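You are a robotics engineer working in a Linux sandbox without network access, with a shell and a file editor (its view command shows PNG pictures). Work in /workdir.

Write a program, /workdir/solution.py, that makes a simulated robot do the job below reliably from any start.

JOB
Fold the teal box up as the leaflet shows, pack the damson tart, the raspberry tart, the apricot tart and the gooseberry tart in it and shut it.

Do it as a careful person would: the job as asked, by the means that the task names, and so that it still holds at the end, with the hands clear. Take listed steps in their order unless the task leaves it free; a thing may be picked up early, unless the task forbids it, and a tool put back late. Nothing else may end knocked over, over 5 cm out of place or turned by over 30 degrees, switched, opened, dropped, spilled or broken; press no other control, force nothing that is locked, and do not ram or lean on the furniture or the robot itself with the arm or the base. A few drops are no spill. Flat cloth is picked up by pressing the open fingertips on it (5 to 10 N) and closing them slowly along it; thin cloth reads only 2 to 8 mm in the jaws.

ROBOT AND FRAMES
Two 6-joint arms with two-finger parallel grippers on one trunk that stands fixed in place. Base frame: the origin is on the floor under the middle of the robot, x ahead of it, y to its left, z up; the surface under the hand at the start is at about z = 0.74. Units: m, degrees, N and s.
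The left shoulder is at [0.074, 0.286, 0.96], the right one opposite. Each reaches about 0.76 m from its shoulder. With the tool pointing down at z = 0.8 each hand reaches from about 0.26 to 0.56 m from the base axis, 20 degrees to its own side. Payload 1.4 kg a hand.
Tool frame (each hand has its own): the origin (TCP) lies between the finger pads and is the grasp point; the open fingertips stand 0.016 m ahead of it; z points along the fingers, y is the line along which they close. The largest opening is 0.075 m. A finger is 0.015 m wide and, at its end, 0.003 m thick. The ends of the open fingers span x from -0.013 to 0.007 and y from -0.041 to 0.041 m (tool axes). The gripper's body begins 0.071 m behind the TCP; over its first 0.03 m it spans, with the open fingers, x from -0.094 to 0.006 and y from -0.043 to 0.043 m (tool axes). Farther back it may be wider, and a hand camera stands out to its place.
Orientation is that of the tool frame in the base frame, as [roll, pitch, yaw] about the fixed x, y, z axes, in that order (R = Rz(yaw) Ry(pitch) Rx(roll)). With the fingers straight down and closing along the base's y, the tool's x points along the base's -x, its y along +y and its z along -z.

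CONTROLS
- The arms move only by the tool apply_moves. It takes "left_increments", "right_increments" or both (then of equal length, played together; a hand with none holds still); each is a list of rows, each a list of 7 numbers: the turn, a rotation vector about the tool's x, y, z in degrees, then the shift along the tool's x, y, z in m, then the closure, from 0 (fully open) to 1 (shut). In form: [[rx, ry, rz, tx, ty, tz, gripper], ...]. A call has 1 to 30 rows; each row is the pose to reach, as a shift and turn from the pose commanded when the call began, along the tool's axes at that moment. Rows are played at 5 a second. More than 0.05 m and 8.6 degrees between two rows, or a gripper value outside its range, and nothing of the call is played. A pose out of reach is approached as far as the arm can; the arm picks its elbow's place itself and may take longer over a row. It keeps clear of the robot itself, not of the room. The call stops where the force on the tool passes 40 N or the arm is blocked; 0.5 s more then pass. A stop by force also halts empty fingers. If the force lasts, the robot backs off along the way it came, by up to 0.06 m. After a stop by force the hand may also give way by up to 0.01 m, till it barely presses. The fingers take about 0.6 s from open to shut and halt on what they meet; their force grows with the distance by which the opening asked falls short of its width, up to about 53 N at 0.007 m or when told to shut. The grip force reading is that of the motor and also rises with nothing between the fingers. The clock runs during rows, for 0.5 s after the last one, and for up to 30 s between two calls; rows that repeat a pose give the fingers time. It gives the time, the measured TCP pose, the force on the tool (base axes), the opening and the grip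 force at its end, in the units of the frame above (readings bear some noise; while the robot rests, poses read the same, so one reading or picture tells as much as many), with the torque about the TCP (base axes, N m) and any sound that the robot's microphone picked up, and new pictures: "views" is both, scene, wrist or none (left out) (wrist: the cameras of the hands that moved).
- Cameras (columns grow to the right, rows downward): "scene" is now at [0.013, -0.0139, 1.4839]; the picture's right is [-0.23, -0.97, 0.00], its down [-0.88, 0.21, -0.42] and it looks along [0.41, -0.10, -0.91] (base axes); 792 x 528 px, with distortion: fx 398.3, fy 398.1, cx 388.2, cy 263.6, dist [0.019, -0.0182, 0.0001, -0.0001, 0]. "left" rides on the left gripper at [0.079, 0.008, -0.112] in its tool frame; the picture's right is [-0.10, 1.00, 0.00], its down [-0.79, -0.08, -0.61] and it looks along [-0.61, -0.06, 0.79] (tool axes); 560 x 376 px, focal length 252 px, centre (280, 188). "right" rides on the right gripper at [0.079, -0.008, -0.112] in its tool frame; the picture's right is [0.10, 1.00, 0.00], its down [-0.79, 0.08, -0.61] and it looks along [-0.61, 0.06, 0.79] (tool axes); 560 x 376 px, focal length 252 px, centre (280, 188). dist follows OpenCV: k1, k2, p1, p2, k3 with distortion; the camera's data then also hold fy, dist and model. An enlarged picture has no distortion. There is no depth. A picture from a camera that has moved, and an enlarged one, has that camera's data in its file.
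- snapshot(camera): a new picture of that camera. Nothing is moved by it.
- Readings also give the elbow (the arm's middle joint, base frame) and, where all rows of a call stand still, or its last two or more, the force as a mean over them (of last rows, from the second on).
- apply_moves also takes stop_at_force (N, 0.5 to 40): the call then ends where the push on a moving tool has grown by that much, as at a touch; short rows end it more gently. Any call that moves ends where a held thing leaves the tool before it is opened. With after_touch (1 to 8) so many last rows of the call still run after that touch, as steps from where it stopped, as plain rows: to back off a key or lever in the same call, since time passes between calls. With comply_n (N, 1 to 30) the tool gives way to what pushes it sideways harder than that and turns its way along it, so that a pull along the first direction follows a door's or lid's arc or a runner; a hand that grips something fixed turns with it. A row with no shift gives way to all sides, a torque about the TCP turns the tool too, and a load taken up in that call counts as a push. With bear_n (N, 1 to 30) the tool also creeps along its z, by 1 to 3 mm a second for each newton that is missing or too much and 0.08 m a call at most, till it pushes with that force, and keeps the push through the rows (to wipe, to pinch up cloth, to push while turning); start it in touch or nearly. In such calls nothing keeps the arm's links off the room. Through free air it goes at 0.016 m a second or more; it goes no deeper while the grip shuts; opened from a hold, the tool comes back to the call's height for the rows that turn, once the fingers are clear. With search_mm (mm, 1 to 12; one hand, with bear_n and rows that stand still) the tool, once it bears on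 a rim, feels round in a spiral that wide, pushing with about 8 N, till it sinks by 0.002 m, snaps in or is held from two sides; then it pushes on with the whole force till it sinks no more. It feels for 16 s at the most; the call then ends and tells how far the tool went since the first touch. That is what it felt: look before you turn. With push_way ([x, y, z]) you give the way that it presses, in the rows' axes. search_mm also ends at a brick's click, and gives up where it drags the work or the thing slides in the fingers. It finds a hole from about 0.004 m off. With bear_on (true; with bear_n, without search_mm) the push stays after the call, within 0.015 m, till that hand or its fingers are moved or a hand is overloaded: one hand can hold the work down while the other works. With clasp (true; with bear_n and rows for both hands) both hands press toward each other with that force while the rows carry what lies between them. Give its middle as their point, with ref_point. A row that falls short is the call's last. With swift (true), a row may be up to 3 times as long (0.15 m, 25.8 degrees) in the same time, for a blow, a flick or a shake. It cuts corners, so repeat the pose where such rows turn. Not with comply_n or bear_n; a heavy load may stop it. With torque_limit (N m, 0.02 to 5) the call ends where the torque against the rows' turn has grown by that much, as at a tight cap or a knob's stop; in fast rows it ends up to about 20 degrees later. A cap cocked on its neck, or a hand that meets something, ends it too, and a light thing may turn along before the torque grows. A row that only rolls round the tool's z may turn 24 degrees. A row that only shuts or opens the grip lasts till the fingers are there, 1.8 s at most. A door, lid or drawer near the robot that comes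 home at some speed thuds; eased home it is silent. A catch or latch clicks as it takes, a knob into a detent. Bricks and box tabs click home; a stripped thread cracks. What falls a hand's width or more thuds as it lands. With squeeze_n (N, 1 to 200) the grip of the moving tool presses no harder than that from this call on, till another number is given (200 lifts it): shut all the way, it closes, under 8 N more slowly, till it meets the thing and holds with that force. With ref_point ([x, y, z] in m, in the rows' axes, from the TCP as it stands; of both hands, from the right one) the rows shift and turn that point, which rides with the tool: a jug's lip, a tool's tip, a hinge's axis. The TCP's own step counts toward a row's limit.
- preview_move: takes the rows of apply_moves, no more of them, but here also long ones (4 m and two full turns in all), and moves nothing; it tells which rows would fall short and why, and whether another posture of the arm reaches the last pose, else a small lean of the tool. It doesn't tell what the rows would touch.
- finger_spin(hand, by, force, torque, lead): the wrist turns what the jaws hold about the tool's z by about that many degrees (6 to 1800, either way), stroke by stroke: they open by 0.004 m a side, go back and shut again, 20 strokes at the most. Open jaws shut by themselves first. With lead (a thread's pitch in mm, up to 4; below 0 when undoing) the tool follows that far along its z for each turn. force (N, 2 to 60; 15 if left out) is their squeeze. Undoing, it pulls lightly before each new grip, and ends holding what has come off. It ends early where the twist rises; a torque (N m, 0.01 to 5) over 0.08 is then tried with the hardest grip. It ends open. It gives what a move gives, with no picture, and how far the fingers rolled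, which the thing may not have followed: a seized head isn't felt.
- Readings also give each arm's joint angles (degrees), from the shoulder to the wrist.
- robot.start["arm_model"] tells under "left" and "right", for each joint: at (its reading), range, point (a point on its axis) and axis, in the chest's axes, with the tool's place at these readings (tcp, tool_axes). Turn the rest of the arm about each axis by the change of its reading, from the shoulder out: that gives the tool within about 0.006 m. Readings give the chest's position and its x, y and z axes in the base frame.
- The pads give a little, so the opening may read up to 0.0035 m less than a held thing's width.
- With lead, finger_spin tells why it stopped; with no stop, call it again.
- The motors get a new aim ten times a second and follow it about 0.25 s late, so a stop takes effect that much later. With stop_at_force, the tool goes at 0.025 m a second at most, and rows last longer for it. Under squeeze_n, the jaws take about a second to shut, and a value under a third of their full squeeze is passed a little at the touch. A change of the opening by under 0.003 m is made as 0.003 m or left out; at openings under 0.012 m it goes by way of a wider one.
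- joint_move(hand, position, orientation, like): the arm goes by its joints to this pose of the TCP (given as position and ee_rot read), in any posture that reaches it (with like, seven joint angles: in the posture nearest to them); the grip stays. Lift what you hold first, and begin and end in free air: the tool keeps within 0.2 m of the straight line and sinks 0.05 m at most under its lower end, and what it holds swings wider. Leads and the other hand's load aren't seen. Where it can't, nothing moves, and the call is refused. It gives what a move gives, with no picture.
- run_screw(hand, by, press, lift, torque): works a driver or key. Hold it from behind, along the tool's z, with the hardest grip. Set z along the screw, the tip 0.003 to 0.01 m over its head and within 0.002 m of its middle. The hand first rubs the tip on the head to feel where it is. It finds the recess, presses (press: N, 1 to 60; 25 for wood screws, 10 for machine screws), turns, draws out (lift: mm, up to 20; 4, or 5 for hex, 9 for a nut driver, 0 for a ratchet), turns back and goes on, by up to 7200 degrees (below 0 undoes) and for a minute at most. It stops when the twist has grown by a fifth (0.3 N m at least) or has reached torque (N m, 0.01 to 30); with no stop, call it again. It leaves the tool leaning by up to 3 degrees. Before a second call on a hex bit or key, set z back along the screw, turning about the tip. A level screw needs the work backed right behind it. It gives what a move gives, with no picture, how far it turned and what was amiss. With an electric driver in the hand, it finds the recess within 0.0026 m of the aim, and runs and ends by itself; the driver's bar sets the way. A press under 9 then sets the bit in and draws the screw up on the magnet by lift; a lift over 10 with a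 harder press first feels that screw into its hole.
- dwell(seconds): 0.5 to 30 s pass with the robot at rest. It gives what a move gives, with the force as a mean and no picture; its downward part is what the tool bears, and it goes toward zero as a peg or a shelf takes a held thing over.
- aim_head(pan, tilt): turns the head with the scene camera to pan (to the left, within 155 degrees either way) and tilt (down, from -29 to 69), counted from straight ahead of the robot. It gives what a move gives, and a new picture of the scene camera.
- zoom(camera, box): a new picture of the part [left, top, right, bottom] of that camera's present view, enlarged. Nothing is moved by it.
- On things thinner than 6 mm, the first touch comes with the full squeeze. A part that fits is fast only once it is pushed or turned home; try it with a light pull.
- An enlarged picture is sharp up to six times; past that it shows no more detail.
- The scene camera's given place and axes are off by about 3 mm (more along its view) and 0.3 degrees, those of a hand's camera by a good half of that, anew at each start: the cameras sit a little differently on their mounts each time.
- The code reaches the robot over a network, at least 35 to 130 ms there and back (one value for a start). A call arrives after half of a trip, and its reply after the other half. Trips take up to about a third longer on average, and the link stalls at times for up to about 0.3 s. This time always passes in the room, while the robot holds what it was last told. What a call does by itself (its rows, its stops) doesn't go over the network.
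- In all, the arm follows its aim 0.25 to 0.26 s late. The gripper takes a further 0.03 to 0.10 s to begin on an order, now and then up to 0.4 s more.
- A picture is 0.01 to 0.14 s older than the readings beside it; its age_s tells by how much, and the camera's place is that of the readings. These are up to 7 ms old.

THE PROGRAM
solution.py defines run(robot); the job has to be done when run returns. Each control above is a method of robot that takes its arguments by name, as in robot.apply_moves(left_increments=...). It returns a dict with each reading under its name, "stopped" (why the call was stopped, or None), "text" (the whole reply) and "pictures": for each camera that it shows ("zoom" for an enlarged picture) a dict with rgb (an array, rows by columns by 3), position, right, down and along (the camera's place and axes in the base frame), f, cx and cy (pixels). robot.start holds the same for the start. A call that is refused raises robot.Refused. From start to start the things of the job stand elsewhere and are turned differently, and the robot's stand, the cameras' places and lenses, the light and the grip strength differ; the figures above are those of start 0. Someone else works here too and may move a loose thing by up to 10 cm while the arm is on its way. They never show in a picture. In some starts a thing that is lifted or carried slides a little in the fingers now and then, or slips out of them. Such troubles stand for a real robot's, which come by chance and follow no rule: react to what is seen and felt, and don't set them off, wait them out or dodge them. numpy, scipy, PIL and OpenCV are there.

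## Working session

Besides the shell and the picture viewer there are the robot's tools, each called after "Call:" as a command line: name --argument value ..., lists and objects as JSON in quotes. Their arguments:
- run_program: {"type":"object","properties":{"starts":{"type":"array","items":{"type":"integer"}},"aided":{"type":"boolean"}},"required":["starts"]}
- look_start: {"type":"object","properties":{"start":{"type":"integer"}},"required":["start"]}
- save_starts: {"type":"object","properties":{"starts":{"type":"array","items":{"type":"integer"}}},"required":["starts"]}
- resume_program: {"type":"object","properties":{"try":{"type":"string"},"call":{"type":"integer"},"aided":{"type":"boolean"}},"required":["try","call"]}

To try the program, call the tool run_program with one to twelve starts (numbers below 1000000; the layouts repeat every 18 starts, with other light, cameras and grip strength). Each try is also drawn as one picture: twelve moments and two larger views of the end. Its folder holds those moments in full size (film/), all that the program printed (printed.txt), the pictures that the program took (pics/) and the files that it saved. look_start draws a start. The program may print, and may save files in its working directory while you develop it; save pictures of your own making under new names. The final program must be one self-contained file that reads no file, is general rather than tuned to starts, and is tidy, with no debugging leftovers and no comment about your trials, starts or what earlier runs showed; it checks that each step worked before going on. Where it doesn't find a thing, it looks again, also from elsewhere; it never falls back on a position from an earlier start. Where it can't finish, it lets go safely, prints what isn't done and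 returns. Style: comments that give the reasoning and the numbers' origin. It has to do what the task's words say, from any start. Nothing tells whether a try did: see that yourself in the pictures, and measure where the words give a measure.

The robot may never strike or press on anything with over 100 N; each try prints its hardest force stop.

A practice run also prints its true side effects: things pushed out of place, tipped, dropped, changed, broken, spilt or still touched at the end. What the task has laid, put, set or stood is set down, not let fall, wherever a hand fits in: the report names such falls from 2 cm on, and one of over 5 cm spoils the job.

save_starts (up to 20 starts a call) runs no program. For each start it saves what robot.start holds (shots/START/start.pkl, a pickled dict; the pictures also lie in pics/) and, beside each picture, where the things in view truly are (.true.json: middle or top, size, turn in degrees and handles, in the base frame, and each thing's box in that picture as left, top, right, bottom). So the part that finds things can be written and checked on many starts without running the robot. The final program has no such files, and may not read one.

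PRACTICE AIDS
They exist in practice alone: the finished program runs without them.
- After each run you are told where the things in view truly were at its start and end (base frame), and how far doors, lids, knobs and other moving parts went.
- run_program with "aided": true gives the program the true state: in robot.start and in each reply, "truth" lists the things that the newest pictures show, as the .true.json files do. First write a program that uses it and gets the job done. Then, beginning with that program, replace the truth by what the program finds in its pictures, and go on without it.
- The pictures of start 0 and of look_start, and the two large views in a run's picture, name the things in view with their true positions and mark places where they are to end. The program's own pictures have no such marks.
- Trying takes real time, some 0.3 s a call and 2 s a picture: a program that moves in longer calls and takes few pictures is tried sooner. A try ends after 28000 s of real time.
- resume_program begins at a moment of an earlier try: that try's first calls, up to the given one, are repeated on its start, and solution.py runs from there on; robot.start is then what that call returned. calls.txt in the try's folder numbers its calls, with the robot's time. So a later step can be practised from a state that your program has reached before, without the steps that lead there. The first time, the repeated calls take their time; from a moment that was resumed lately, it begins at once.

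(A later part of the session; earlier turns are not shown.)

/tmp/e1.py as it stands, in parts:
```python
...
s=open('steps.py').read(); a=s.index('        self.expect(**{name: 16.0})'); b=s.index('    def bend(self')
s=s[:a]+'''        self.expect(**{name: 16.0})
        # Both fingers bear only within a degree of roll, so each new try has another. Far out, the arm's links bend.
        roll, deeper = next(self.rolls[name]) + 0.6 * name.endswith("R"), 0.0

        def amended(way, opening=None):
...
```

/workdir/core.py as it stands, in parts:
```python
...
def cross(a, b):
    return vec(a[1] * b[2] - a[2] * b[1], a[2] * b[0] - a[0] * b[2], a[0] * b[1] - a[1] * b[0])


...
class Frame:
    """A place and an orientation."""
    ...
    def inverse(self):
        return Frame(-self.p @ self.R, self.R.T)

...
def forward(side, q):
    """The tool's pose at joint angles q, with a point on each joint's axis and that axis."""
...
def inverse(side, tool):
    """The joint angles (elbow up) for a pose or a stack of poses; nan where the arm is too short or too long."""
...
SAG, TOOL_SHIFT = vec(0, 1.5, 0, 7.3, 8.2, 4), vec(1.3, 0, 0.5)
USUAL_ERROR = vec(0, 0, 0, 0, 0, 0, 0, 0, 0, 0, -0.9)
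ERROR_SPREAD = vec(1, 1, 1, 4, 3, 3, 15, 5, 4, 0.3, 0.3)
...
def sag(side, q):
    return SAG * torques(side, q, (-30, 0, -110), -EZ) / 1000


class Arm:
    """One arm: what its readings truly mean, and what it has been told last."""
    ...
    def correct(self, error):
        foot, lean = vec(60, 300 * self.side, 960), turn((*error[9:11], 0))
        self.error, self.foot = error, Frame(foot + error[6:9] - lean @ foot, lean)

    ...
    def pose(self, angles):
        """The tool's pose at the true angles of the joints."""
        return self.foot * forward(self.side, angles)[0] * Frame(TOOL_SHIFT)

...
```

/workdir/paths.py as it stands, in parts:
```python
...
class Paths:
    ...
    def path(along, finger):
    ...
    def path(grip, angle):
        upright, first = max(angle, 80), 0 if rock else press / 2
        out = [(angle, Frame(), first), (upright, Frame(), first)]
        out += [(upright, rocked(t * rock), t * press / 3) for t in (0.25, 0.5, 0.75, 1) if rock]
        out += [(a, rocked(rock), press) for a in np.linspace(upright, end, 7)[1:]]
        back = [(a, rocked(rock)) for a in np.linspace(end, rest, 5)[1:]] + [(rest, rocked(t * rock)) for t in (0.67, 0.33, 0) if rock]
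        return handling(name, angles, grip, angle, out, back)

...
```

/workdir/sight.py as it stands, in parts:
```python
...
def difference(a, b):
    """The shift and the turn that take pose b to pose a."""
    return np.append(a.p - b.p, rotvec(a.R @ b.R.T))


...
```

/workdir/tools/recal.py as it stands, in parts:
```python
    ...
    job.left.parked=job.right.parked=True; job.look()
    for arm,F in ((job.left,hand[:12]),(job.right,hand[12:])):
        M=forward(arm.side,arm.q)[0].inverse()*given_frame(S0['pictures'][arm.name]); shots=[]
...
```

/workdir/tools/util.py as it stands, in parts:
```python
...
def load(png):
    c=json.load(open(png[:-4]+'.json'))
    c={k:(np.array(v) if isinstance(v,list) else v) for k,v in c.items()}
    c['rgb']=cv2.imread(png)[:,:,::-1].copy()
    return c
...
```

```bash
cd /workdir && export OMP_NUM_THREADS=1 OPENBLAS_NUM_THREADS=1 && cat > /tmp/t.py <<'E'
import pickle
exec(''.join(open('/workdir/'+f).read() for f in 'core.py model.py sight.py'.split()))
np.set_printoptions(precision=1, suppress=True, linewidth=200, formatter={'float':lambda v:'%5.1f'%v})
S0=pickle.load(open('/workdir/shots/0/start.pkl','rb'))
for st in (6,16):
    err,L=pickle.load(open('/workdir/runs/118_start%d/sing.pkl'%st,'rb')); print(err)
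    arm=Arm('left',S0); arm.correct(err)
    for q,p,R,sc,cert,lever in L:
        a=q+err[:6]+sag(1,q+err[:6]); full=arm.pose(a)
        tool,pts,dirs=forward(1,q)
        J=np.vstack([np.cross(dirs,tool.p-pts).T,dirs.T]); dq=np.degrees(np.linalg.solve(J,np.r_[err[6:9],0,0,0])); s=min(1,10.3/np.abs(dq).max())
        if st==6 or s<1: print(q.round().astype(int), difference(Frame(p,R),full), '| pred',(s-1)*err[6:9], 'j%d'%np.abs(dq).argmax(), '%.0f/%.0f'%tuple(sc))
E
python3 /tmp/t.py
```

```text
[  0.6  -1.2   2.1   5.4   0.7   0.2  30.6  -6.7  -0.5  -0.2   0.1]
[-56  26 130  34  32  55] [ -6.5   4.2  -1.2  -0.6  -0.4   0.2] | pred [ -2.2   0.5   0.0] j5 611/235
[-68  18 132  38  26  50] [-14.6   5.1  -1.3  -0.7  -0.4   0.3] | pred [ -9.4   2.1   0.2] j5 503/327
[-70   1 144  32  27  57] [-19.2   5.1   0.3  -0.7  -0.3   0.3] | pred [-13.0   2.9   0.2] j5 502/346
[-66  13 137  33  27  73] [-16.1   6.4  -0.8  -0.8  -0.4   0.5] | pred [-10.0   2.2   0.2] j5 709/535
[-64   7 143  21  24  75] [-20.4   7.3  -0.5  -0.6  -0.3   0.6] | pred [-13.1   2.9   0.2] j3 517/351
[-43  15 134  15  28  77] [ -6.3   2.0   2.0   0.2  -0.0   0.5] | pred [ -1.4   0.3   0.0] j5 474/264
[-72  30 135  27  26  91] [-16.2   5.0  -2.4  -0.6  -0.4   0.1] | pred [-10.1   2.2   0.2] j5 978/528
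[-54  25 119  47  31  92] [ -4.3   3.5  -0.9  -0.8  -0.7   0.1] | pred [  0.0  -0.0  -0.0] j5 744/561
[-62  16 113  66  29  73] [ -6.1   2.5  -0.0  -0.7  -0.5  -0.0] | pred [ -2.9   0.6   0.1] j5 569/811
[-58  39 121  62  32  62] [ -3.2   3.0  -2.0  -0.9  -0.5   0.2] | pred [  0.0  -0.0  -0.0] j5 844/516
[-58  47 102  59  32  89] [ -3.0   0.1  -1.0  -0.6  -0.6  -0.1] | pred [  0.0  -0.0  -0.0] j5 924/442
[-64  -9 119  62  30  69] [-17.6   4.4   1.0  -0.9  -0.8   0.2] | pred [ -8.9   2.0   0.2] j5 484/626
[-62 -32 142  59  21  51] [-23.2   8.4   5.2  -0.7   0.3   0.5] | pred [-21.2   4.6   0.4] j5 456/443
[-74 -37 145  66  24  44] [-28.5   5.2   4.2  -0.8  -0.3   0.4] | pred [-22.0   4.8   0.4] j5 574/534
[-54 -57 149  62  31  65] [-24.5   4.4   7.4   0.1   0.1   0.3] | pred [-22.0   4.8   0.4] j5 742/565
[-79 -16 144  66  30  34] [-22.0   5.8   3.0  -0.6  -0.3   0.3] | pred [-16.1   3.5   0.3] j5 842/620
[-75 -14 143  74  18  18] [-23.3   9.0   3.9  -0.6   0.2   0.4] | pred [-21.5   4.7   0.4] j5 489/427
[-72 -24 137  74  33  13] [-22.8   2.4   4.2  -0.4  -0.4   0.7] | pred [-16.0   3.5   0.3] j5 559/414
[-54  -3 123  71  26  25] [-14.2   6.3   1.9  -0.6  -0.5   0.5] | pred [-10.8   2.4   0.2] j5 469/418
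[-62   8 141  50  21  15] [-15.8  -1.5  -6.9   0.1  -0.9   1.4] | pred [-16.1   3.5   0.3] j5 186/509
[-45  -2 131  49  30  27] [ -4.7   0.8   6.6   0.1   0.8   0.3] | pred [ -4.9   1.1   0.1] j5 437/257
[-39   9 128  39  28  26] [ -3.0   1.4   2.4  -0.1  -0.1   0.6] | pred [ -1.1   0.2   0.0] j5 317/174
[-63  34 122  45  27  16] [ -7.9   3.6  -2.7  -0.7  -0.5   0.3] | pred [ -4.6   1.0   0.1] j5 423/176
[-75  50 119  61  18  29] [-10.1   2.5  -4.6  -0.9  -0.6   0.1] | pred [ -8.3   1.8   0.1] j5 632/418
[-54  44 112  68  27  15] [ -2.5   2.2  -1.2  -0.6  -0.4   0.3] | pred [  0.0  -0.0  -0.0] j5 498/339
[-42  50  97  72  28  21] [ -1.9   2.3  -0.5  -0.4  -0.5   0.3] | pred [  0.0  -0.0  -0.0] j5 567/305
[-54  48 109  75  26  -1] [ -2.2   1.3  -1.7  -0.5  -0.3   0.3] | pred [  0.0  -0.0  -0.0] j5 420/289
[-37  37 112  60  29 -11] [ -1.8   1.1   0.1  -0.3  -0.3   0.6] | pred [  0.0  -0.0  -0.0] j5 426/150
[-70  23 114  61  30  33] [ -7.2   2.7  -2.3  -0.8  -0.8   0.1] | pred [ -2.1   0.5   0.0] j5 546/481
[ 53  10 105  65 145 -60] [ -6.1  -3.8   2.0   0.9  -0.2  -0.1] | pred [  0.0  -0.0  -0.0] j5 551/698
[  0.9   0.2   0.3   5.2   1.7  -2.3  18.4   0.7  -5.3   0.2  -1.0]
[-35 -61 148  59  32  88] [ -7.5   4.0   1.4   0.1  -0.2   0.9] | pred [ -4.7  -0.2   1.4] j3 701/852
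```

```bash
cd /workdir && export OMP_NUM_THREADS=1 OPENBLAS_NUM_THREADS=1 && sed -e 's/\[:40\]/[:80]/; s/\[:24\]$//; s/((job.left,hand\[:12\]),(job.right,hand\[12:\]))/((job.left,hand),)/' tools/recal.py > /tmp/recal2.py && (ulimit -v 3000000; timeout 500 python3 /tmp/recal2.py /tmp/cal2.pkl runs/118_start6 runs/118_start16) ; python3 -c "
import pickle
for f in ('/tmp/cal1.pkl','/tmp/cal2.pkl'):
    D=pickle.load(open(f,'rb')); print([(k,len(v['L']),v['n']) for k,v in D.items()])"
```

```text
Traceback (most recent call last):
  File "<string>", line 4, in <module>
    D=pickle.load(open(f,'rb')); print([(k,len(v['L']),v['n']) for k,v in D.items()])
                                                                          ^^^^^^^
AttributeError: 'list' object has no attribute 'items'
```

```bash
cd /workdir && ls -la /tmp/*.pkl; python3 -c "
import pickle
for f in ('/tmp/D.pkl','/tmp/E.pkl','/tmp/s0.pkl','/tmp/cal2.pkl'):
    D=pickle.load(open(f,'rb'))
    try: print(f,[(k,len(v['L']),v['n']) for k,v in D.items()])
    except Exception as e: print(f,type(D),e)
"; ls -d runs/*/pics | wc -l; ls -d runs/116*/pics runs/108*/pics runs/08[89]*/pics
```

```text
-rw-r--r-- 1 agent agent   90371 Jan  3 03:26 /tmp/D.pkl
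-rw-r--r-- 1 agent agent 1867742 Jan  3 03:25 /tmp/E.pkl
-rw-r--r-- 1 agent agent   23282 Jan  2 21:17 /tmp/cal1.pkl
-rw-r--r-- 1 agent agent   47985 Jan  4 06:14 /tmp/cal2.pkl
-rw-r--r-- 1 agent agent   14174 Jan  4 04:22 /tmp/s0.pkl
/tmp/D.pkl <class 'list'> 'list' object has no attribute 'items'
/tmp/E.pkl <class 'list'> 'list' object has no attribute 'items'
/tmp/s0.pkl [(('108_start114', 'left'), 12, 10), (('108_start114', 'right'), 12, 12)]
/tmp/cal2.pkl [(('118_start6', 'left'), 42, 25), (('118_start16', 'left'), 42, 38)]
72
runs/088_start100/pics
runs/088_start104/pics
runs/088_start90/pics
runs/088_start91/pics
runs/088_start92/pics
runs/088_start93/pics
runs/088_start94/pics
runs/088_start95/pics
runs/088_start96/pics
runs/088_start97/pics
runs/088_start98/pics
runs/088_start99/pics
runs/089_start101/pics
runs/089_start102/pics
runs/089_start103/pics
runs/089_start105/pics
runs/089_start106/pics
runs/089_start107/pics
runs/089_start109/pics
runs/089_start111/pics
runs/089_start114/pics
runs/089_start115/pics
runs/089_start116/pics
runs/089_start118/pics
runs/108_start109/pics
runs/108_start111/pics
runs/108_start114/pics
runs/108_start115/pics
runs/108_start116/pics
runs/108_start8/pics
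runs/116_start109/pics
runs/116_start114/pics
runs/116_start116/pics
runs/116_start124/pics
runs/116_start126/pics
runs/116_start128/pics
runs/116_start129/pics
runs/116_start130/pics
runs/116_start131/pics
runs/116_start135/pics
runs/116_start137/pics
runs/116_start138/pics
```

```bash
cd /workdir && export OMP_NUM_THREADS=1 OPENBLAS_NUM_THREADS=1 && ulimit -v 1900000 && (timeout 550 python3 tools/recal.py /tmp/c3.pkl runs/116_start114 runs/116_start124 runs/116_start128 runs/116_start129 & timeout 550 python3 tools/recal.py /tmp/c4.pkl runs/089_start106 runs/088_start96 runs/088_start97 runs/116_start116; wait)
cat > /tmp/t.py <<'E'
import pickle,sys
exec(''.join(open('/workdir/'+f).read() for f in 'core.py model.py sight.py'.split()))
np.set_printoptions(precision=1, suppress=True, linewidth=200, formatter={'float':lambda v:'%5.1f'%v})
S0=pickle.load(open('/workdir/shots/0/start.pkl','rb'))
D={}
for f in ('cal2','c3','c4','s0'): D.update(pickle.load(open('/tmp/%s.pkl'%f,'rb')))
def jac(side,q,pt=(0,0,0)):
    tool,pts,dirs=forward(side,q); return np.vstack([np.cross(dirs,tool(pt)-pts).T,dirs.T])
def make(kind,lim=10.3,lam=0):
    def true(s,q):
        e=s.error; a=q+e[:6]+sag(s.side,q+e[:6])
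        if kind=='A': return Arm.true(s,q)
        J=jac(s.side,q if 'r' in kind else q+e[:6]); v=np.r_[e[6:9],0,0,0]
        if lam:
            W=np.diag([1e-3]*3+[1]*3); J=W@J; dq=np.degrees(J.T@np.linalg.solve(J@J.T+lam**2*np.eye(6),W@v))
        else: dq=np.degrees(np.linalg.solve(J,v))
        k=min(1,lim/(np.linalg.norm(dq) if 'n' in kind else np.abs(dq).max()))
        if 'C' in kind: return s.pose(a+k*dq)+-e[6:9]
        return s.pose(a)+(k-1)*e[6:9]
    return true
def fit(key,true):
    d=D[key]; arm=Arm(key[1],S0); box=Frame(*d['box'])
    def mis(e):
        arm.correct(e); return np.array([W@difference(true(arm,q)*Frame(p,R),box) for q,p,R,W in d['L']])
    r=least_squares(lambda e: np.append(mis(e),(e-USUAL_ERROR)/ERROR_SPREAD),d['error'][:11],loss='soft_l1',f_scale=2,max_nfev=15)
    return r.cost,r.x,(np.abs(mis(r.x)).max(1)<4.5).sum()
keys=[k for k in D if np.linalg.norm(D[k]['error'][6:9])>15]
if __name__=='__main__':
  print([k[0][4:]+k[1][0] for k in keys])
  for a in sys.argv[1:]:
    R=[fit(k,make(*eval(a))) for k in keys]; print(a,' '.join('%.0f/%d'%(r[0],r[2]) for r in R)); print('    ',R[0][1],R[1][1],flush=True)
E
echo ok
```

```text
ok
```

```bash
cd /workdir && export OMP_NUM_THREADS=1 OPENBLAS_NUM_THREADS=1 && ulimit -v 1900000 && (timeout 550 python3 /tmp/t.py "'A'," "'Br'," "'Cr'," > /tmp/o1 & timeout 550 python3 /tmp/t.py "'B'," "'C'," "'Bn',14" > /tmp/o2; wait); cat /tmp/o1 /tmp/o2
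```

```text
['start6l', 'start16l', 'start114l', 'start124l', 'start128r', 'start129r', 'start106l', 'start96l', 'start114l']
'A', 889/17 169/39 35/12 35/11 23/12 23/12 33/11 24/12 33/12
     [  0.1   0.7  -0.4   7.0   1.1  -0.1  18.4  -9.6  -6.0  -0.5  -1.1] [  0.9   0.1   0.5   5.2   1.6  -2.4  19.1  -0.0  -4.5   0.4  -0.9]
'Br', 335/37 162/39 39/12 35/11 23/12 36/12 32/11 27/12 37/12
     [ -0.2  -0.3   0.7   6.9   1.0  -0.5  27.4 -11.0  -3.7  -0.4  -0.3] [  0.9  -0.0   0.6   5.1   1.6  -2.4  19.5   0.1  -4.3   0.4  -0.9]
'Cr', 330/38 153/37 33/12 32/11 23/12 25/12 27/11 26/12 31/12
     [ -0.1  -0.6   0.6   7.3   0.8  -0.4  27.5 -10.2  -5.5  -0.5  -0.5] [  1.0   0.2   0.4   5.3   1.6  -2.3  19.2   0.8  -4.9   0.3  -1.2]
['start6l', 'start16l', 'start114l', 'start124l', 'start128r', 'start129r', 'start106l', 'start96l', 'start114l']
'B', 363/35 164/39 41/12 35/11 23/12 35/12 32/11 30/12 40/12
     [ -0.3  -0.6   0.6   7.2   1.0  -0.5  26.5 -11.4  -5.7  -0.5  -0.4] [  0.9   0.0   0.6   5.1   1.6  -2.4  19.4   0.1  -4.2   0.4  -0.9]
'C', 396/38 170/37 39/12 35/11 23/12 26/12 32/11 34/12 39/12
     [ -0.3  -1.2   0.4   7.4   1.2  -0.5  26.9 -10.9  -5.9  -0.7   0.2] [  0.9  -0.3   0.5   5.2   1.6  -2.4  19.3   0.2  -4.4   0.4  -0.6]
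'Bn',14 305/35 167/39 60/12 35/11 23/12 30/12 35/11 50/12 59/12
     [ -0.1  -0.3   0.8   6.7   0.9  -0.3  26.8 -10.3  -3.5  -0.4  -0.4] [  0.9  -0.0   0.5   5.2   1.6  -2.3  19.2   0.2  -4.8   0.4  -0.9]
```

```bash
cd /workdir && export OMP_NUM_THREADS=1 OPENBLAS_NUM_THREADS=1 && ulimit -v 1900000 && (timeout 550 python3 /tmp/t.py "'Cr',8.6" "'Cr',9.5" "'Cr',11.5" "'Cr',10.3,.005" "'Cr',10.3,.015"  "'Cr',99,.03" > /tmp/o1 & timeout 550 python3 /tmp/t.py "'Crn',11.5" "'Crn',14.3" "'Crn',17.2" "'Cr',99,.02" "'Cr',99,.04" > /tmp/o2; wait); cat /tmp/o1 /tmp/o2
cat > /tmp/t2.py <<'E'
import sys; sys.path.insert(0,'/tmp'); from t import *
for key in keys[:2]:
    true=make(*eval(sys.argv[1])); c,e,n=fit(key,true); arm=Arm('left',S0); arm.correct(e); d=D[key]; box=Frame(*d['box'])
    for q,p,R,W in d['L']:
        T=true(arm,q); m=W@difference(T*Frame(p,R),box)
        if np.abs(m).max()>3: print(q.round().astype(int), difference(box*Frame(p,R).inverse(),T), '%.1f'%np.abs(m).max())
E
python3 /tmp/t2.py "'Cr',"
```

```text
['start6l', 'start16l', 'start114l', 'start124l', 'start128r', 'start129r', 'start106l', 'start96l', 'start114l']
'Cr',8.6 219/41 132/40 33/12 32/11 23/12 34/12 33/11 26/12 32/12
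     [  0.3  -0.3   1.0   6.3   0.7  -0.0  27.7  -7.2  -2.2  -0.5  -0.5] [  1.0   0.2   0.5   5.2   1.6  -2.3  19.4   0.8  -4.7   0.3  -1.2]
'Cr',9.5 260/39 143/38 29/12 32/11 23/12 29/12 29/11 23/12 28/12
     [  0.1  -0.4   0.8   6.8   0.8  -0.3  27.5  -9.0  -3.7  -0.5  -0.5] [  1.0   0.2   0.4   5.3   1.6  -2.3  19.3   0.7  -5.1   0.3  -1.2]
'Cr',11.5 438/28 159/37 48/12 32/11 23/12 22/12 29/11 39/12 47/12
     [ -0.2  -0.8   0.1   8.0   0.9  -0.5  25.7 -11.1  -9.1  -0.5  -0.7] [  1.0   0.2   0.3   5.4   1.6  -2.3  18.8   0.8  -5.5   0.4  -1.3]
'Cr',10.3,.005 330/38 152/37 33/12 32/11 23/12 25/12 27/11 26/12 31/12
     [ -0.1  -0.6   0.6   7.3   0.8  -0.4  27.5 -10.2  -5.6  -0.5  -0.5] [  1.0   0.2   0.4   5.3   1.6  -2.3  19.2   0.8  -5.0   0.3  -1.2]
'Cr',10.3,.015 332/38 152/38 33/12 32/11 23/12 25/12 27/11 27/12 31/12
     [ -0.1  -0.6   0.5   7.4   0.9  -0.4  27.1 -10.5  -6.4  -0.5  -0.6] [  1.0   0.2   0.4   5.4   1.6  -2.3  19.1   0.8  -5.6   0.4  -1.3]
'Cr',99,.03 622/25 155/39 77/10 33/11 26/12 25/12 30/11 68/10 78/10
     [  0.1   0.1  -0.3   7.6   0.9  -0.2  21.6 -10.1  -8.4  -0.5  -1.1] [  1.0   0.1   0.4   5.4   1.6  -2.2  19.9   0.7  -6.0   0.4  -1.2]
['start6l', 'start16l', 'start114l', 'start124l', 'start128r', 'start129r', 'start106l', 'start96l', 'start114l']
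'Crn',11.5 238/39 130/39 29/12 32/11 23/12 30/12 30/11 23/12 28/12
     [  0.5  -0.2   1.2   5.9   0.7   0.1  28.2  -6.1  -0.7  -0.5  -0.5] [  1.0   0.2   0.6   5.1   1.6  -2.3  19.7   0.8  -4.4   0.3  -1.2]
'Crn',14.3 312/36 151/37 50/12 32/11 23/12 22/12 29/11 42/12 48/12
     [  0.0  -0.4   0.7   6.9   0.8  -0.3  27.3  -9.4  -3.9  -0.5  -0.5] [  1.0   0.2   0.4   5.3   1.6  -2.3  19.0   0.8  -5.3   0.3  -1.2]
'Crn',17.2 475/26 158/37 94/9 32/11 23/12 27/12 29/11 75/10 87/10
     [ -0.3  -0.5   0.1   7.9   0.9  -0.6  25.7 -11.7  -7.6  -0.5  -0.6] [  1.0   0.3   0.3   5.4   1.6  -2.3  18.8   0.7  -5.5   0.4  -1.3]
'Cr',99,.02 771/19 158/39 82/10 32/11 24/12 22/12 29/11 71/10 82/10
     [  0.3   0.2  -0.4   7.5   1.0  -0.0  19.4  -8.9  -9.1  -0.6  -1.3] [  1.0   0.2   0.3   5.4   1.6  -2.2  19.2   0.7  -5.7   0.4  -1.3]
'Cr',99,.04 500/28 163/39 72/10 34/11 30/12 36/12 33/11 64/10 73/10
     [  0.1  -0.0  -0.1   7.6   0.9  -0.2  23.8 -11.1  -8.1  -0.5  -1.0] [  1.1  -0.1   0.6   5.3   1.6  -2.2  20.9   0.8  -6.2   0.3  -1.2]
[-22  48  76  73  71  57] [ -3.3   0.5  -0.2   0.1  -0.4  -0.2] 3.7
[ 51  41  93  69 109 -33] [ -2.0   0.3  -2.4  -0.1  -0.5  -0.0] 4.0
[ 54  41  93  69 106 -45] [ -1.0  -0.1  -3.1   0.2  -0.2   0.0] 3.8
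[ 24  48  75  80  86 -51] [ -4.4  -0.6  -2.0  -0.2  -0.4  -0.1] 3.1
[-12  51  68  80  70 -36] [ -6.9   1.5  -1.5   0.1  -0.2   0.3] 8.7
[-32  24 122  43  54  73] [  0.7   0.4   0.6  -0.1  -0.5  -0.3] 3.4
[-19  -1 146  22  67 104] [ -0.0   1.1   1.5  -0.2  -0.2  -0.1] 3.3
[-70   0 144  32  27  57] [ -3.9  -1.4   0.2  -0.3   0.1  -0.2] 4.2
[-66  13 137  33  27  73] [ -3.4   0.6  -0.2  -0.2  -0.0  -0.0] 3.8
[-64   7 143  20  23  75] [ -4.7  -0.5  -1.1  -0.2   0.1  -0.0] 4.9
[-43  15 135  15  28  77] [ -2.4  -1.9   2.8   0.4   0.2  -0.1] 3.4
[-72  30 135  27  26  91] [ -2.9  -0.8  -0.2  -0.0   0.0  -0.2] 5.0
[-54  25 119  47  31  92] [ -0.7   1.7   0.8  -0.3  -0.5  -0.3] 3.0
[-62  16 113  66  29  73] [  0.2   0.9   0.5  -0.2  -0.3  -0.4] 3.0
[-58  47 102  59  32  89] [  0.8  -0.8   1.2  -0.0  -0.2  -0.4] 3.3
[-62 -33 142  59  21  52] [ -0.2   0.1   0.5  -0.2   0.7  -0.2] 4.0
[-74 -37 145  66  24  45] [ -4.7  -2.6  -0.6  -0.3   0.0  -0.2] 5.2
[-54 -57 148  62  30  65] [ -0.6  -2.7   1.8   0.4   0.4  -0.4] 3.7
[-79 -16 144  66  30  33] [ -3.2  -0.1   0.2   0.0   0.1  -0.1] 4.4
[-75 -14 143  73  18  18] [ -0.8   0.4  -0.8  -0.1   0.5  -0.1] 3.2
[-62   8 141  50  21  15] [ -2.4  -1.3  -2.9  -0.0  -0.0  -0.0] 3.0
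[-75  50 119  61  17  29] [  1.2  -2.0  -2.6  -0.2   0.0  -0.3] 3.6
[-70  23 114  61  29  33] [ -1.0   1.6  -0.8  -0.2  -0.5  -0.1] 3.1
[ 53  10 105  65 145 -60] [ -5.2  -3.8  -0.2   0.0  -0.5  -0.4] 3.4
[38 46 73 69 91 -4] [ 29.0 -28.4  -0.0   1.8   0.0  -0.1] 9.3
[30 59 49 81 85 51] [ -4.6   4.0   1.0  -0.6   0.3   0.3] 7.6
[-31 -28 139  64  26  65] [ -5.2   1.7  -0.2  -0.2   0.2   0.2] 5.7
[-48 -31 143  49  32 105] [ -5.8   2.6  -0.2  -0.1   0.2   0.3] 5.4
[-35 -61 148  59  32  89] [ -3.6   5.0  -0.1   0.0   0.0   0.6] 6.4
```

```bash
cd /workdir && export OMP_NUM_THREADS=1 OPENBLAS_NUM_THREADS=1 && ulimit -v 1900000 && sed -i 's/k=min(1,lim\/(np.linalg.norm(dq) if .n. in kind else np.abs(dq).max()))/k=min(1,1\/(np.linalg.norm(dq\/lim) if "n" in kind else np.abs(dq\/lim).max()))/' /tmp/t.py && (timeout 550 python3 /tmp/t.py "'Cr',8" "'Cr',7.4" "'Cr',vec(10,10,10,8.6,8.6,8.6)"  "'Br',8.6" "'Br',vec(10,10,10,8,8,8)" > /tmp/o1 & timeout 550 python3 /tmp/t.py "'Cr',vec(10,10,10,8,8,8)" "'Cr',vec(10,10,10,7.4,7.4,7.4)" "'Cr',vec(10,10,10,7.4,7.4,8.6)" "'Cr',vec(9.5,9.5,9.5,8,8,8)"  > /tmp/o2; wait); cat /tmp/o1 /tmp/o2; python3 /tmp/t2.py "'Cr',8.6"
```

```text
['start6l', 'start16l', 'start114l', 'start124l', 'start128r', 'start129r', 'start106l', 'start96l', 'start114l']
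'Cr',8 220/42 126/40 41/12 32/11 23/12 38/12 37/11 32/12 39/12
     [  0.5  -0.3   1.1   6.1   0.7   0.1  27.5  -6.2  -2.4  -0.5  -0.5] [  1.0   0.2   0.5   5.2   1.6  -2.3  19.5   0.8  -4.7   0.3  -1.2]
'Cr',7.4 244/41 123/40 52/12 33/11 23/12 44/12 42/11 41/12 49/12
     [  0.6  -0.4   1.2   5.9   0.7   0.3  27.2  -5.3  -2.5  -0.6  -0.6] [  1.0   0.2   0.6   5.0   1.6  -2.3  19.7   0.9  -4.1   0.3  -1.2]
'Cr',vec(10,10,10,8.6,8.6,8.6) 242/39 137/39 31/12 32/11 23/12 26/12 28/11 24/12 29/12
     [  0.3  -0.3   1.0   6.3   0.7  -0.0  27.8  -7.4  -2.2  -0.5  -0.5] [  1.0   0.2   0.5   5.2   1.6  -2.3  19.4   0.8  -4.7   0.3  -1.2]
'Br',8.6 225/40 145/39 37/12 35/11 23/12 47/12 35/11 25/12 35/12
     [  0.2  -0.3   1.1   6.2   0.8  -0.1  27.4  -8.1  -2.2  -0.5  -0.3] [  0.9  -0.0   0.6   5.0   1.6  -2.4  19.6   0.0  -4.2   0.4  -0.9]
'Br',vec(10,10,10,8,8,8) 266/38 150/39 36/12 35/11 23/12 37/12 32/11 25/12 35/12
     [  0.3  -0.4   1.2   6.0   0.8   0.1  27.5  -7.5  -2.0  -0.4  -0.3] [  0.9  -0.1   0.7   5.0   1.5  -2.4  19.8   0.2  -4.1   0.4  -0.8]
['start6l', 'start16l', 'start114l', 'start124l', 'start128r', 'start129r', 'start106l', 'start96l', 'start114l']
'Cr',vec(10,10,10,8,8,8) 252/40 132/39 31/12 32/11 23/12 26/12 28/11 24/12 29/12
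     [  0.4  -0.4   1.1   6.2   0.7   0.1  27.7  -6.4  -2.2  -0.5  -0.5] [  1.0   0.2   0.5   5.2   1.6  -2.3  19.5   0.8  -4.7   0.3  -1.2]
'Cr',vec(10,10,10,7.4,7.4,7.4) 283/39 130/39 31/12 32/11 23/12 26/12 28/11 24/12 29/12
     [  0.6  -0.4   1.2   6.0   0.7   0.2  27.7  -5.4  -1.9  -0.5  -0.5] [  1.0   0.2   0.6   5.0   1.6  -2.3  19.7   1.0  -4.4   0.3  -1.2]
'Cr',vec(10,10,10,7.4,7.4,8.6) 232/39 129/39 31/12 32/11 23/12 26/12 28/11 24/12 29/12
     [  0.4  -0.1   1.2   6.0   0.7   0.0  28.0  -6.6  -0.3  -0.5  -0.5] [  1.0   0.2   0.6   5.1   1.6  -2.3  19.7   0.9  -4.3   0.3  -1.2]
'Cr',vec(9.5,9.5,9.5,8,8,8) 244/40 130/39 29/12 32/11 23/12 29/12 29/11 23/12 28/12
     [  0.4  -0.4   1.1   6.2   0.7   0.1  27.6  -6.4  -2.3  -0.5  -0.5] [  1.0   0.2   0.5   5.2   1.6  -2.3  19.5   0.8  -4.8   0.3  -1.2]
[-22  48  76  73  71  57] [ -3.2  -0.2   0.7   0.0  -0.3  -0.2] 3.8
[-12  51  68  80  70 -36] [ -3.0  -0.2  -0.8   0.1  -0.1   0.3] 3.7
[-66  13 137  33  27  73] [ -2.7   0.2  -0.3  -0.1   0.0   0.2] 3.3
[-64   7 143  20  23  75] [ -4.5  -0.1  -0.9  -0.0   0.1   0.3] 3.8
[-72  30 135  27  26  91] [ -2.8  -0.5  -0.3   0.1   0.0  -0.0] 3.7
[-58  47 102  59  32  89] [ -0.6  -0.9   1.3   0.0  -0.3  -0.2] 3.1
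[-64  -9 119  62  30  69] [ -4.0  -2.1  -0.4  -0.3  -0.5  -0.1] 3.4
[-62 -33 142  59  21  52] [ -0.0  -0.6   1.4  -0.1   0.7   0.1] 3.5
[-74 -37 145  66  24  45] [ -4.5  -3.7   0.3  -0.1   0.1   0.1] 4.7
[-54 -57 148  62  30  65] [ -0.8  -3.7   2.4   0.6   0.4  -0.1] 3.7
[ 53  10 105  65 145 -60] [ -4.9  -3.7   0.5   0.6  -0.2  -0.2] 3.8
[38 46 73 69 91 -4] [ 28.7 -28.5   0.1   1.8   0.0  -0.1] 9.3
[30 59 49 81 85 51] [ -2.1   4.3   0.2  -0.5   0.3   0.3] 4.1
[-31 -28 139  64  26  65] [ -3.4   1.6  -0.5  -0.2   0.2   0.2] 3.8
[-50  -2 147  33  31 108] [ -2.5   0.1  -0.3  -0.2   0.0  -0.1] 3.0
[-35 -61 148  59  32  89] [ -1.3   4.8  -0.2  -0.0  -0.1   0.7] 6.3
```

```bash
cd /workdir && export OMP_NUM_THREADS=1 OPENBLAS_NUM_THREADS=1 && ulimit -v 1900000 && python3 - <<'E'
s=open('/tmp/t.py').read()
s=s.replace("        if lam:\n","""        if 'L' in kind:
            p=forward(s.side,q if 'r' in kind else a)[0].p; v=np.r_[s.foot(p)-p,np.radians(e[9:11]),0]
        if lam:
""").replace("        if 'C' in kind","        if 'L' in kind: return forward(s.side,a+k*dq)[0]*Frame(TOOL_SHIFT)\n        if 'C' in kind")
open('/tmp/t.py','w').write(s)
E
(timeout 550 python3 /tmp/t.py "'Lr',8.6" "'Lr',10" "'Lrn',11.5"  > /tmp/o1 & timeout 550 python3 /tmp/t.py "'L',8.6" "'Lr',7.5" "'Crn',10" "'Cr',8.6,.02"  > /tmp/o2; wait); cat /tmp/o1 /tmp/o2
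```

```text
['start6l', 'start16l', 'start114l', 'start124l', 'start128r', 'start129r', 'start106l', 'start96l', 'start114l']
'Lr',8.6 180/40 137/40 30/12 32/11 23/12 33/12 35/11 27/12 29/12
     [  0.3   0.0   0.5   6.8   0.7  -0.1  25.7  -8.5  -4.7  -0.3  -0.9] [  1.0   0.1   0.5   5.2   1.6  -2.3  19.3   0.7  -4.9   0.4  -1.1]
'Lr',10 285/39 151/37 27/12 32/11 23/12 26/12 28/11 23/12 26/12
     [  0.0  -0.1   0.0   7.6   0.8  -0.3  25.1 -10.9  -7.0  -0.2  -0.9] [  1.0   0.2   0.5   5.2   1.6  -2.3  19.3   0.8  -4.8   0.4  -1.1]
'Lrn',11.5 206/39 141/39 25/12 32/11 23/12 30/12 30/11 22/12 24/12
     [  0.5   0.2   0.7   6.3   0.7   0.1  25.9  -6.8  -2.9  -0.3  -1.0] [  1.0   0.1   0.5   5.1   1.6  -2.3  19.6   0.7  -4.5   0.4  -1.1]
['start6l', 'start16l', 'start114l', 'start124l', 'start128r', 'start129r', 'start106l', 'start96l', 'start114l']
'L',8.6 288/41 148/40 33/12 34/11 23/12 33/12 38/11 27/12 31/12
     [  0.1  -0.5   0.6   6.7   1.0   0.0  26.0  -8.8  -4.3  -0.5  -0.3] [  0.9  -0.3   0.5   5.2   1.6  -2.4  19.4   0.3  -4.5   0.3  -0.6]
'Lr',7.5 164/42 132/40 46/12 32/11 23/12 42/12 44/10 42/12 45/12
     [  0.6   0.1   0.7   6.5   0.7   0.2  25.2  -6.3  -4.8  -0.4  -1.1] [  1.0   0.2   0.5   5.2   1.6  -2.2  19.2   0.8  -4.9   0.3  -1.2]
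'Crn',10 282/36 130/40 39/12 32/11 23/12 38/12 37/11 31/12 38/12
     [  0.7  -0.2   1.4   5.6   0.7   0.4  27.6  -4.3  -0.3  -0.5  -0.5] [  1.0   0.2   0.7   4.9   1.6  -2.3  19.7   1.2  -3.9   0.3  -1.2]
'Cr',8.6,.02 224/41 135/39 32/12 32/11 24/12 35/12 32/11 27/12 30/12
     [  0.3  -0.4   1.1   6.3   0.8  -0.0  28.2  -7.5  -2.5  -0.5  -0.5] [  1.0   0.1   0.5   5.2   1.6  -2.3  19.8   0.7  -5.2   0.3  -1.2]
```

```bash
cd /workdir && mkdir -p keep/c17 && cp core.py model.py sight.py paths.py steps.py main.py dev.py keep/c17/ && grep -h "handle:" runs/*/printed.txt | grep -o "o[0-9.]* g[0-9]*" | awk '{o=substr($1,2)+0; if (o<4) print $0}' | sort | uniq -c | sort -k2,2 -k3,3 | awk '{printf "%s:%s%s  ", $1,$2,$3}'; echo; grep -n "joints(\|shortfall\|\.pose(\|\.foot" *.py tools/sim.py | grep -v "^solution\|^lib\|^exp"
```

```text
3:o2.2g31  1:o2.2g32  3:o2.2g33  1:o2.2g34  2:o2.4g31  2:o2.4g32  
core.py:272:        self.error, self.foot = error, Frame(foot + error[6:9] - lean @ foot, lean)
core.py:293:        return self.foot * forward(self.side, angles)[0] * Frame(TOOL_SHIFT)
core.py:295:    def shortfall(self, angles):
core.py:306:        return self.pose(angles) + -self.shortfall(angles)
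core.py:308:    def joints(self, way):
core.py:310:        angles = inverse(self.side, self.foot.inverse() * (way.tool + way.tool.R @ -TOOL_SHIFT))
core.py:317:        return tool(HAND_SKIN), forearm(self.side, self.joints(Way(tool)))
core.py:321:        angles = self.joints(way)
core.py:322:        for _ in range(3 if self.shortfall(angles).any() else 0):
core.py:323:            angles = self.joints(Way(way.tool + self.shortfall(angles), None, way.force, way.at))
core.py:330:        q = self.joints(way) - self.error[:6]
core.py:331:        elbow = np.minimum(q[..., 2], inverse(self.side, way.tool)[..., 2] + 10.3)  # see shortfall
core.py:417:        mine = forearm(arm.side, arm.joints(Way(tool)))
core.py:432:                    q = arm.joints(Way(pose + rise * EZ))
core.py:433:                    return [arm.joints(Way(pose)), q, q - vec(0, (height - rise) / 5, 0, 0, 0, 0)]
core.py:437:            return [arm.pose(a + t * (b - a)) for t in np.arange(1, count + 1) / count]
core.py:443:        if np.isnan(arm.joints(Way(start)) + arm.joints(Way(tool))).any():
paths.py:452:                        options.append((merit + np.linalg.norm(spot - arm.foot((60, 300 * arm.side, TABLE))) / 8, merit, arm, pitch, spot))
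steps.py:132:                q = arm.joints(Way(tool))
steps.py:134:                slopes = np.c_[np.stack([difference(arm.pose(q + change), tool) for change in np.eye(6)], 1), np.eye(6, 3)]
steps.py:145:        return [arm.pose(q) for q in tour[1:]]
steps.py:175:            self.go(arm, Way(arm.pose(PARKED), arm.way.opening))
steps.py:270:                if (self.footing(box) > 5 and room(box) > 15 and (plans := self.choose(box, lots, 3))
steps.py:283:            here = self.footing(self.box) > -15 and self.choose(self.box, lots, 1)
tools/sim.py:16:                r=rows[-1]; s.put(h,s.pose(h)*Frame(r[3:6]*1000,turn(r[:3]))); s.r[h+'_opening']=max(.075*(1-r[6]),.05*s.tart); s.r[h+'_gripper_force']=1.0
tools/sim.py:64:                    if room(job.box+d)>10 and job.footing(job.box+d)>-10:
```

```bash
cd /workdir && cat tools/sim.py tools/sims.sh tools/sub.py tools/final.sh
```

```text
# usage: sim.py layouts...   dry run of the whole job with an ideal robot (env SEED, SHOVE=mm)
exec(open('/workdir/tools/env.py').read())
class Ideal:
    Refused=Failed
    def __init__(s): s.start=R.start; s.r=dict(R.start); s.calls=0; s.tart=False
    def pose(s,h): return Frame(vec(*s.r[h+'_position'])*1000,Rotation.from_euler('xyz',s.r[h+'_ee_rot'],degrees=True).as_matrix())
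    def put(s,h,T):
        s.r=dict(s.r); s.calls+=1
        s.r.update({h+'_position':T.p/1000,h+'_ee_rot':Rotation.from_matrix(T.R).as_euler('xyz',degrees=True),h+'_joint angles':np.insert(inverse(1 if h=='left' else -1,T),2,0)}); return s.r
    def apply_moves(s,**k):
        for h in ('left','right'):
            if h+'_increments' in k:
                rows=np.vstack([np.zeros(7),k[h+'_increments']]); assert len(rows)<32
                for a,b in zip(rows,rows[1:]):
                    if np.linalg.norm(a[3:6]-b[3:6])>.05 or np.linalg.norm(rotvec(turn(a[:3]).T@turn(b[:3])))>8.6: raise Failed('REFUSED row')
                r=rows[-1]; s.put(h,s.pose(h)*Frame(r[3:6]*1000,turn(r[:3]))); s.r[h+'_opening']=max(.075*(1-r[6]),.05*s.tart); s.r[h+'_gripper_force']=1.0
        return s.r
    def joint_move(s,hand,position,orientation,like): return s.put(hand,Frame(vec(*position)*1000,Rotation.from_euler('xyz',orientation,degrees=True).as_matrix()))
    def dwell(s,seconds): return s.r
def sim(n,seed=0,shove=0):
    rnd=np.random.default_rng(seed*100+n); job=env(n); rb=job.rig.robot=Ideal(); log=[]; last={}
    for arm in (job.left,job.right):
        arm.correct(vec(*pickle.load(open('/workdir/tools/errors.pkl','rb'))[(n+5*seed)%18,arm.name])+rnd.normal(0,.1,11)*ERROR_SPREAD); arm.calibrated=arm.parked=True; arm.take(rb.r); arm.settle()
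    def look():
        job.park(job.left); job.park(job.right); job.guesses=[]; job.take_stock()
    arrange,shift,bend,pack,press=job.arrange,job.shift,job.bend,job.pack,job.press
    def arranged(*a,**k): last['p']=arrange(*a,**k); log.append(','.join('%s%.0f'%(p.arm.name[0],p.merit) for p in last['p'])); return last['p']
    def jiggle(s):
        old=job.box; job.box=job.box*level(*rnd.normal(0,s,2),0,rnd.normal(0,s/3))
    def shifted(goal,paths,slide):
        old=job.box; inside=[k for k in job.tarts if job.is_packed(k)]
        if not shift(goal,paths,slide): log.append('NO'); return False
        if paths is dragging: job.box=old.toward(job.box,rnd.uniform(.65,.95))
        jiggle(1.5); log.append('%s(%.0f %.0f %.0f)'%('>~'[paths is dragging],*job.box.p[:2],job.box.yaw))
        for k in inside: job.tarts[k]=job.box(old.local(job.tarts[k]))
        return True
    def bent(name,*a):
        a0=job.angles[name]
        try: bend(name,*a)
        finally: job.angles[name]=a0
        job.angles[name]={'side':77 if a0>28 else 46,'flap':71}.get(name[:4],86); jiggle(3)
    def packed():
        rb.tart=True; name=[k for k in FILLINGS if not job.is_packed(k)][0]
        try: pack()
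        finally: rb.tart=False
        p=last['p'][0].legs[4][0].tool((0,0,9)); job.tarts[name]=vec(*p[:2],743)
    def pressed(plan): job.approach(plan); job.rig.move(plan.arm,plan.legs[1]); job.rig.clicks=2
    rbk,pn=job.raise_back,job.pinch
    def backed(): rbk(); job.angles.update(back=rnd.uniform(24.5,30),lid=rnd.uniform(-3,3))
    def pinched(name): rb.tart=1.3; pn(name); rb.tart=False; job.angles[name]=rnd.uniform(13.5,17)
    job.raise_back,job.pinch=backed,pinched
    shut=job.shut
    def closed(): shut(); job.tarts={}
    job.shut=closed
    job.look,job.arrange,job.shift,job.bend,job.pack,job.press=look,arranged,shifted,bent,packed,pressed
    job.box_moved=lambda:False; job.hand_view=lambda arm:None; job.find_tart=lambda v,name,near:near
    t=time.time(); when=rnd.integers(2,20) if shove else -1
    try:
        for i,st in enumerate(job.steps()):
            if i==when:
                room=job.free_room(); inside=[k for k in job.tarts if job.is_packed(k)]
                for _ in range(50):
                    a=rnd.uniform(0,360); d=vec(cos(a),sin(a),0)*shove
                    if room(job.box+d)>10 and job.footing(job.box+d)>-10:
                        job.box=job.box+d; log.append('SHOVE(%.0f %.0f)'%tuple(job.box.p[:2]))
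                        for k in inside: job.tarts[k]=job.tarts[k]+d
                        break
            if not st[1](): log.append('|'+(st[3] if len(st)>3 else st[0].split()[2])[:5])
            job.until(*st,tries=5)
    except Failed as e: log.append('FAILED %s'%e)
    print(n,'' if job.known else '(env?)','%.0fs'%(time.time()-t),' '.join(log),flush=True); return job
if __name__=='__main__' and 'LIB' not in globals():
    for n in sys.argv[1:]: sim(int(n),int(os.environ.get('SEED',0)),float(os.environ.get('SHOVE',0)))
export OMP_NUM_THREADS=1 OPENBLAS_NUM_THREADS=1; cd /workdir; echo ${@:-$(seq 0 17)} | xargs -n1 -P2 python3 tools/sim.py 2>&1
def sub(f,a,b,n=1):
    s=open(f).read(); assert s.count(a)>=1 and (n==0 or s.count(a)==1),(f,a,s.count(a)); open(f,'w').write(s.replace(a,b))
cd /workdir && cat core.py model.py sight.py paths.py steps.py main.py > solution.py && python3 -c "import solution" && wc -l solution.py && md5sum solution.py
```

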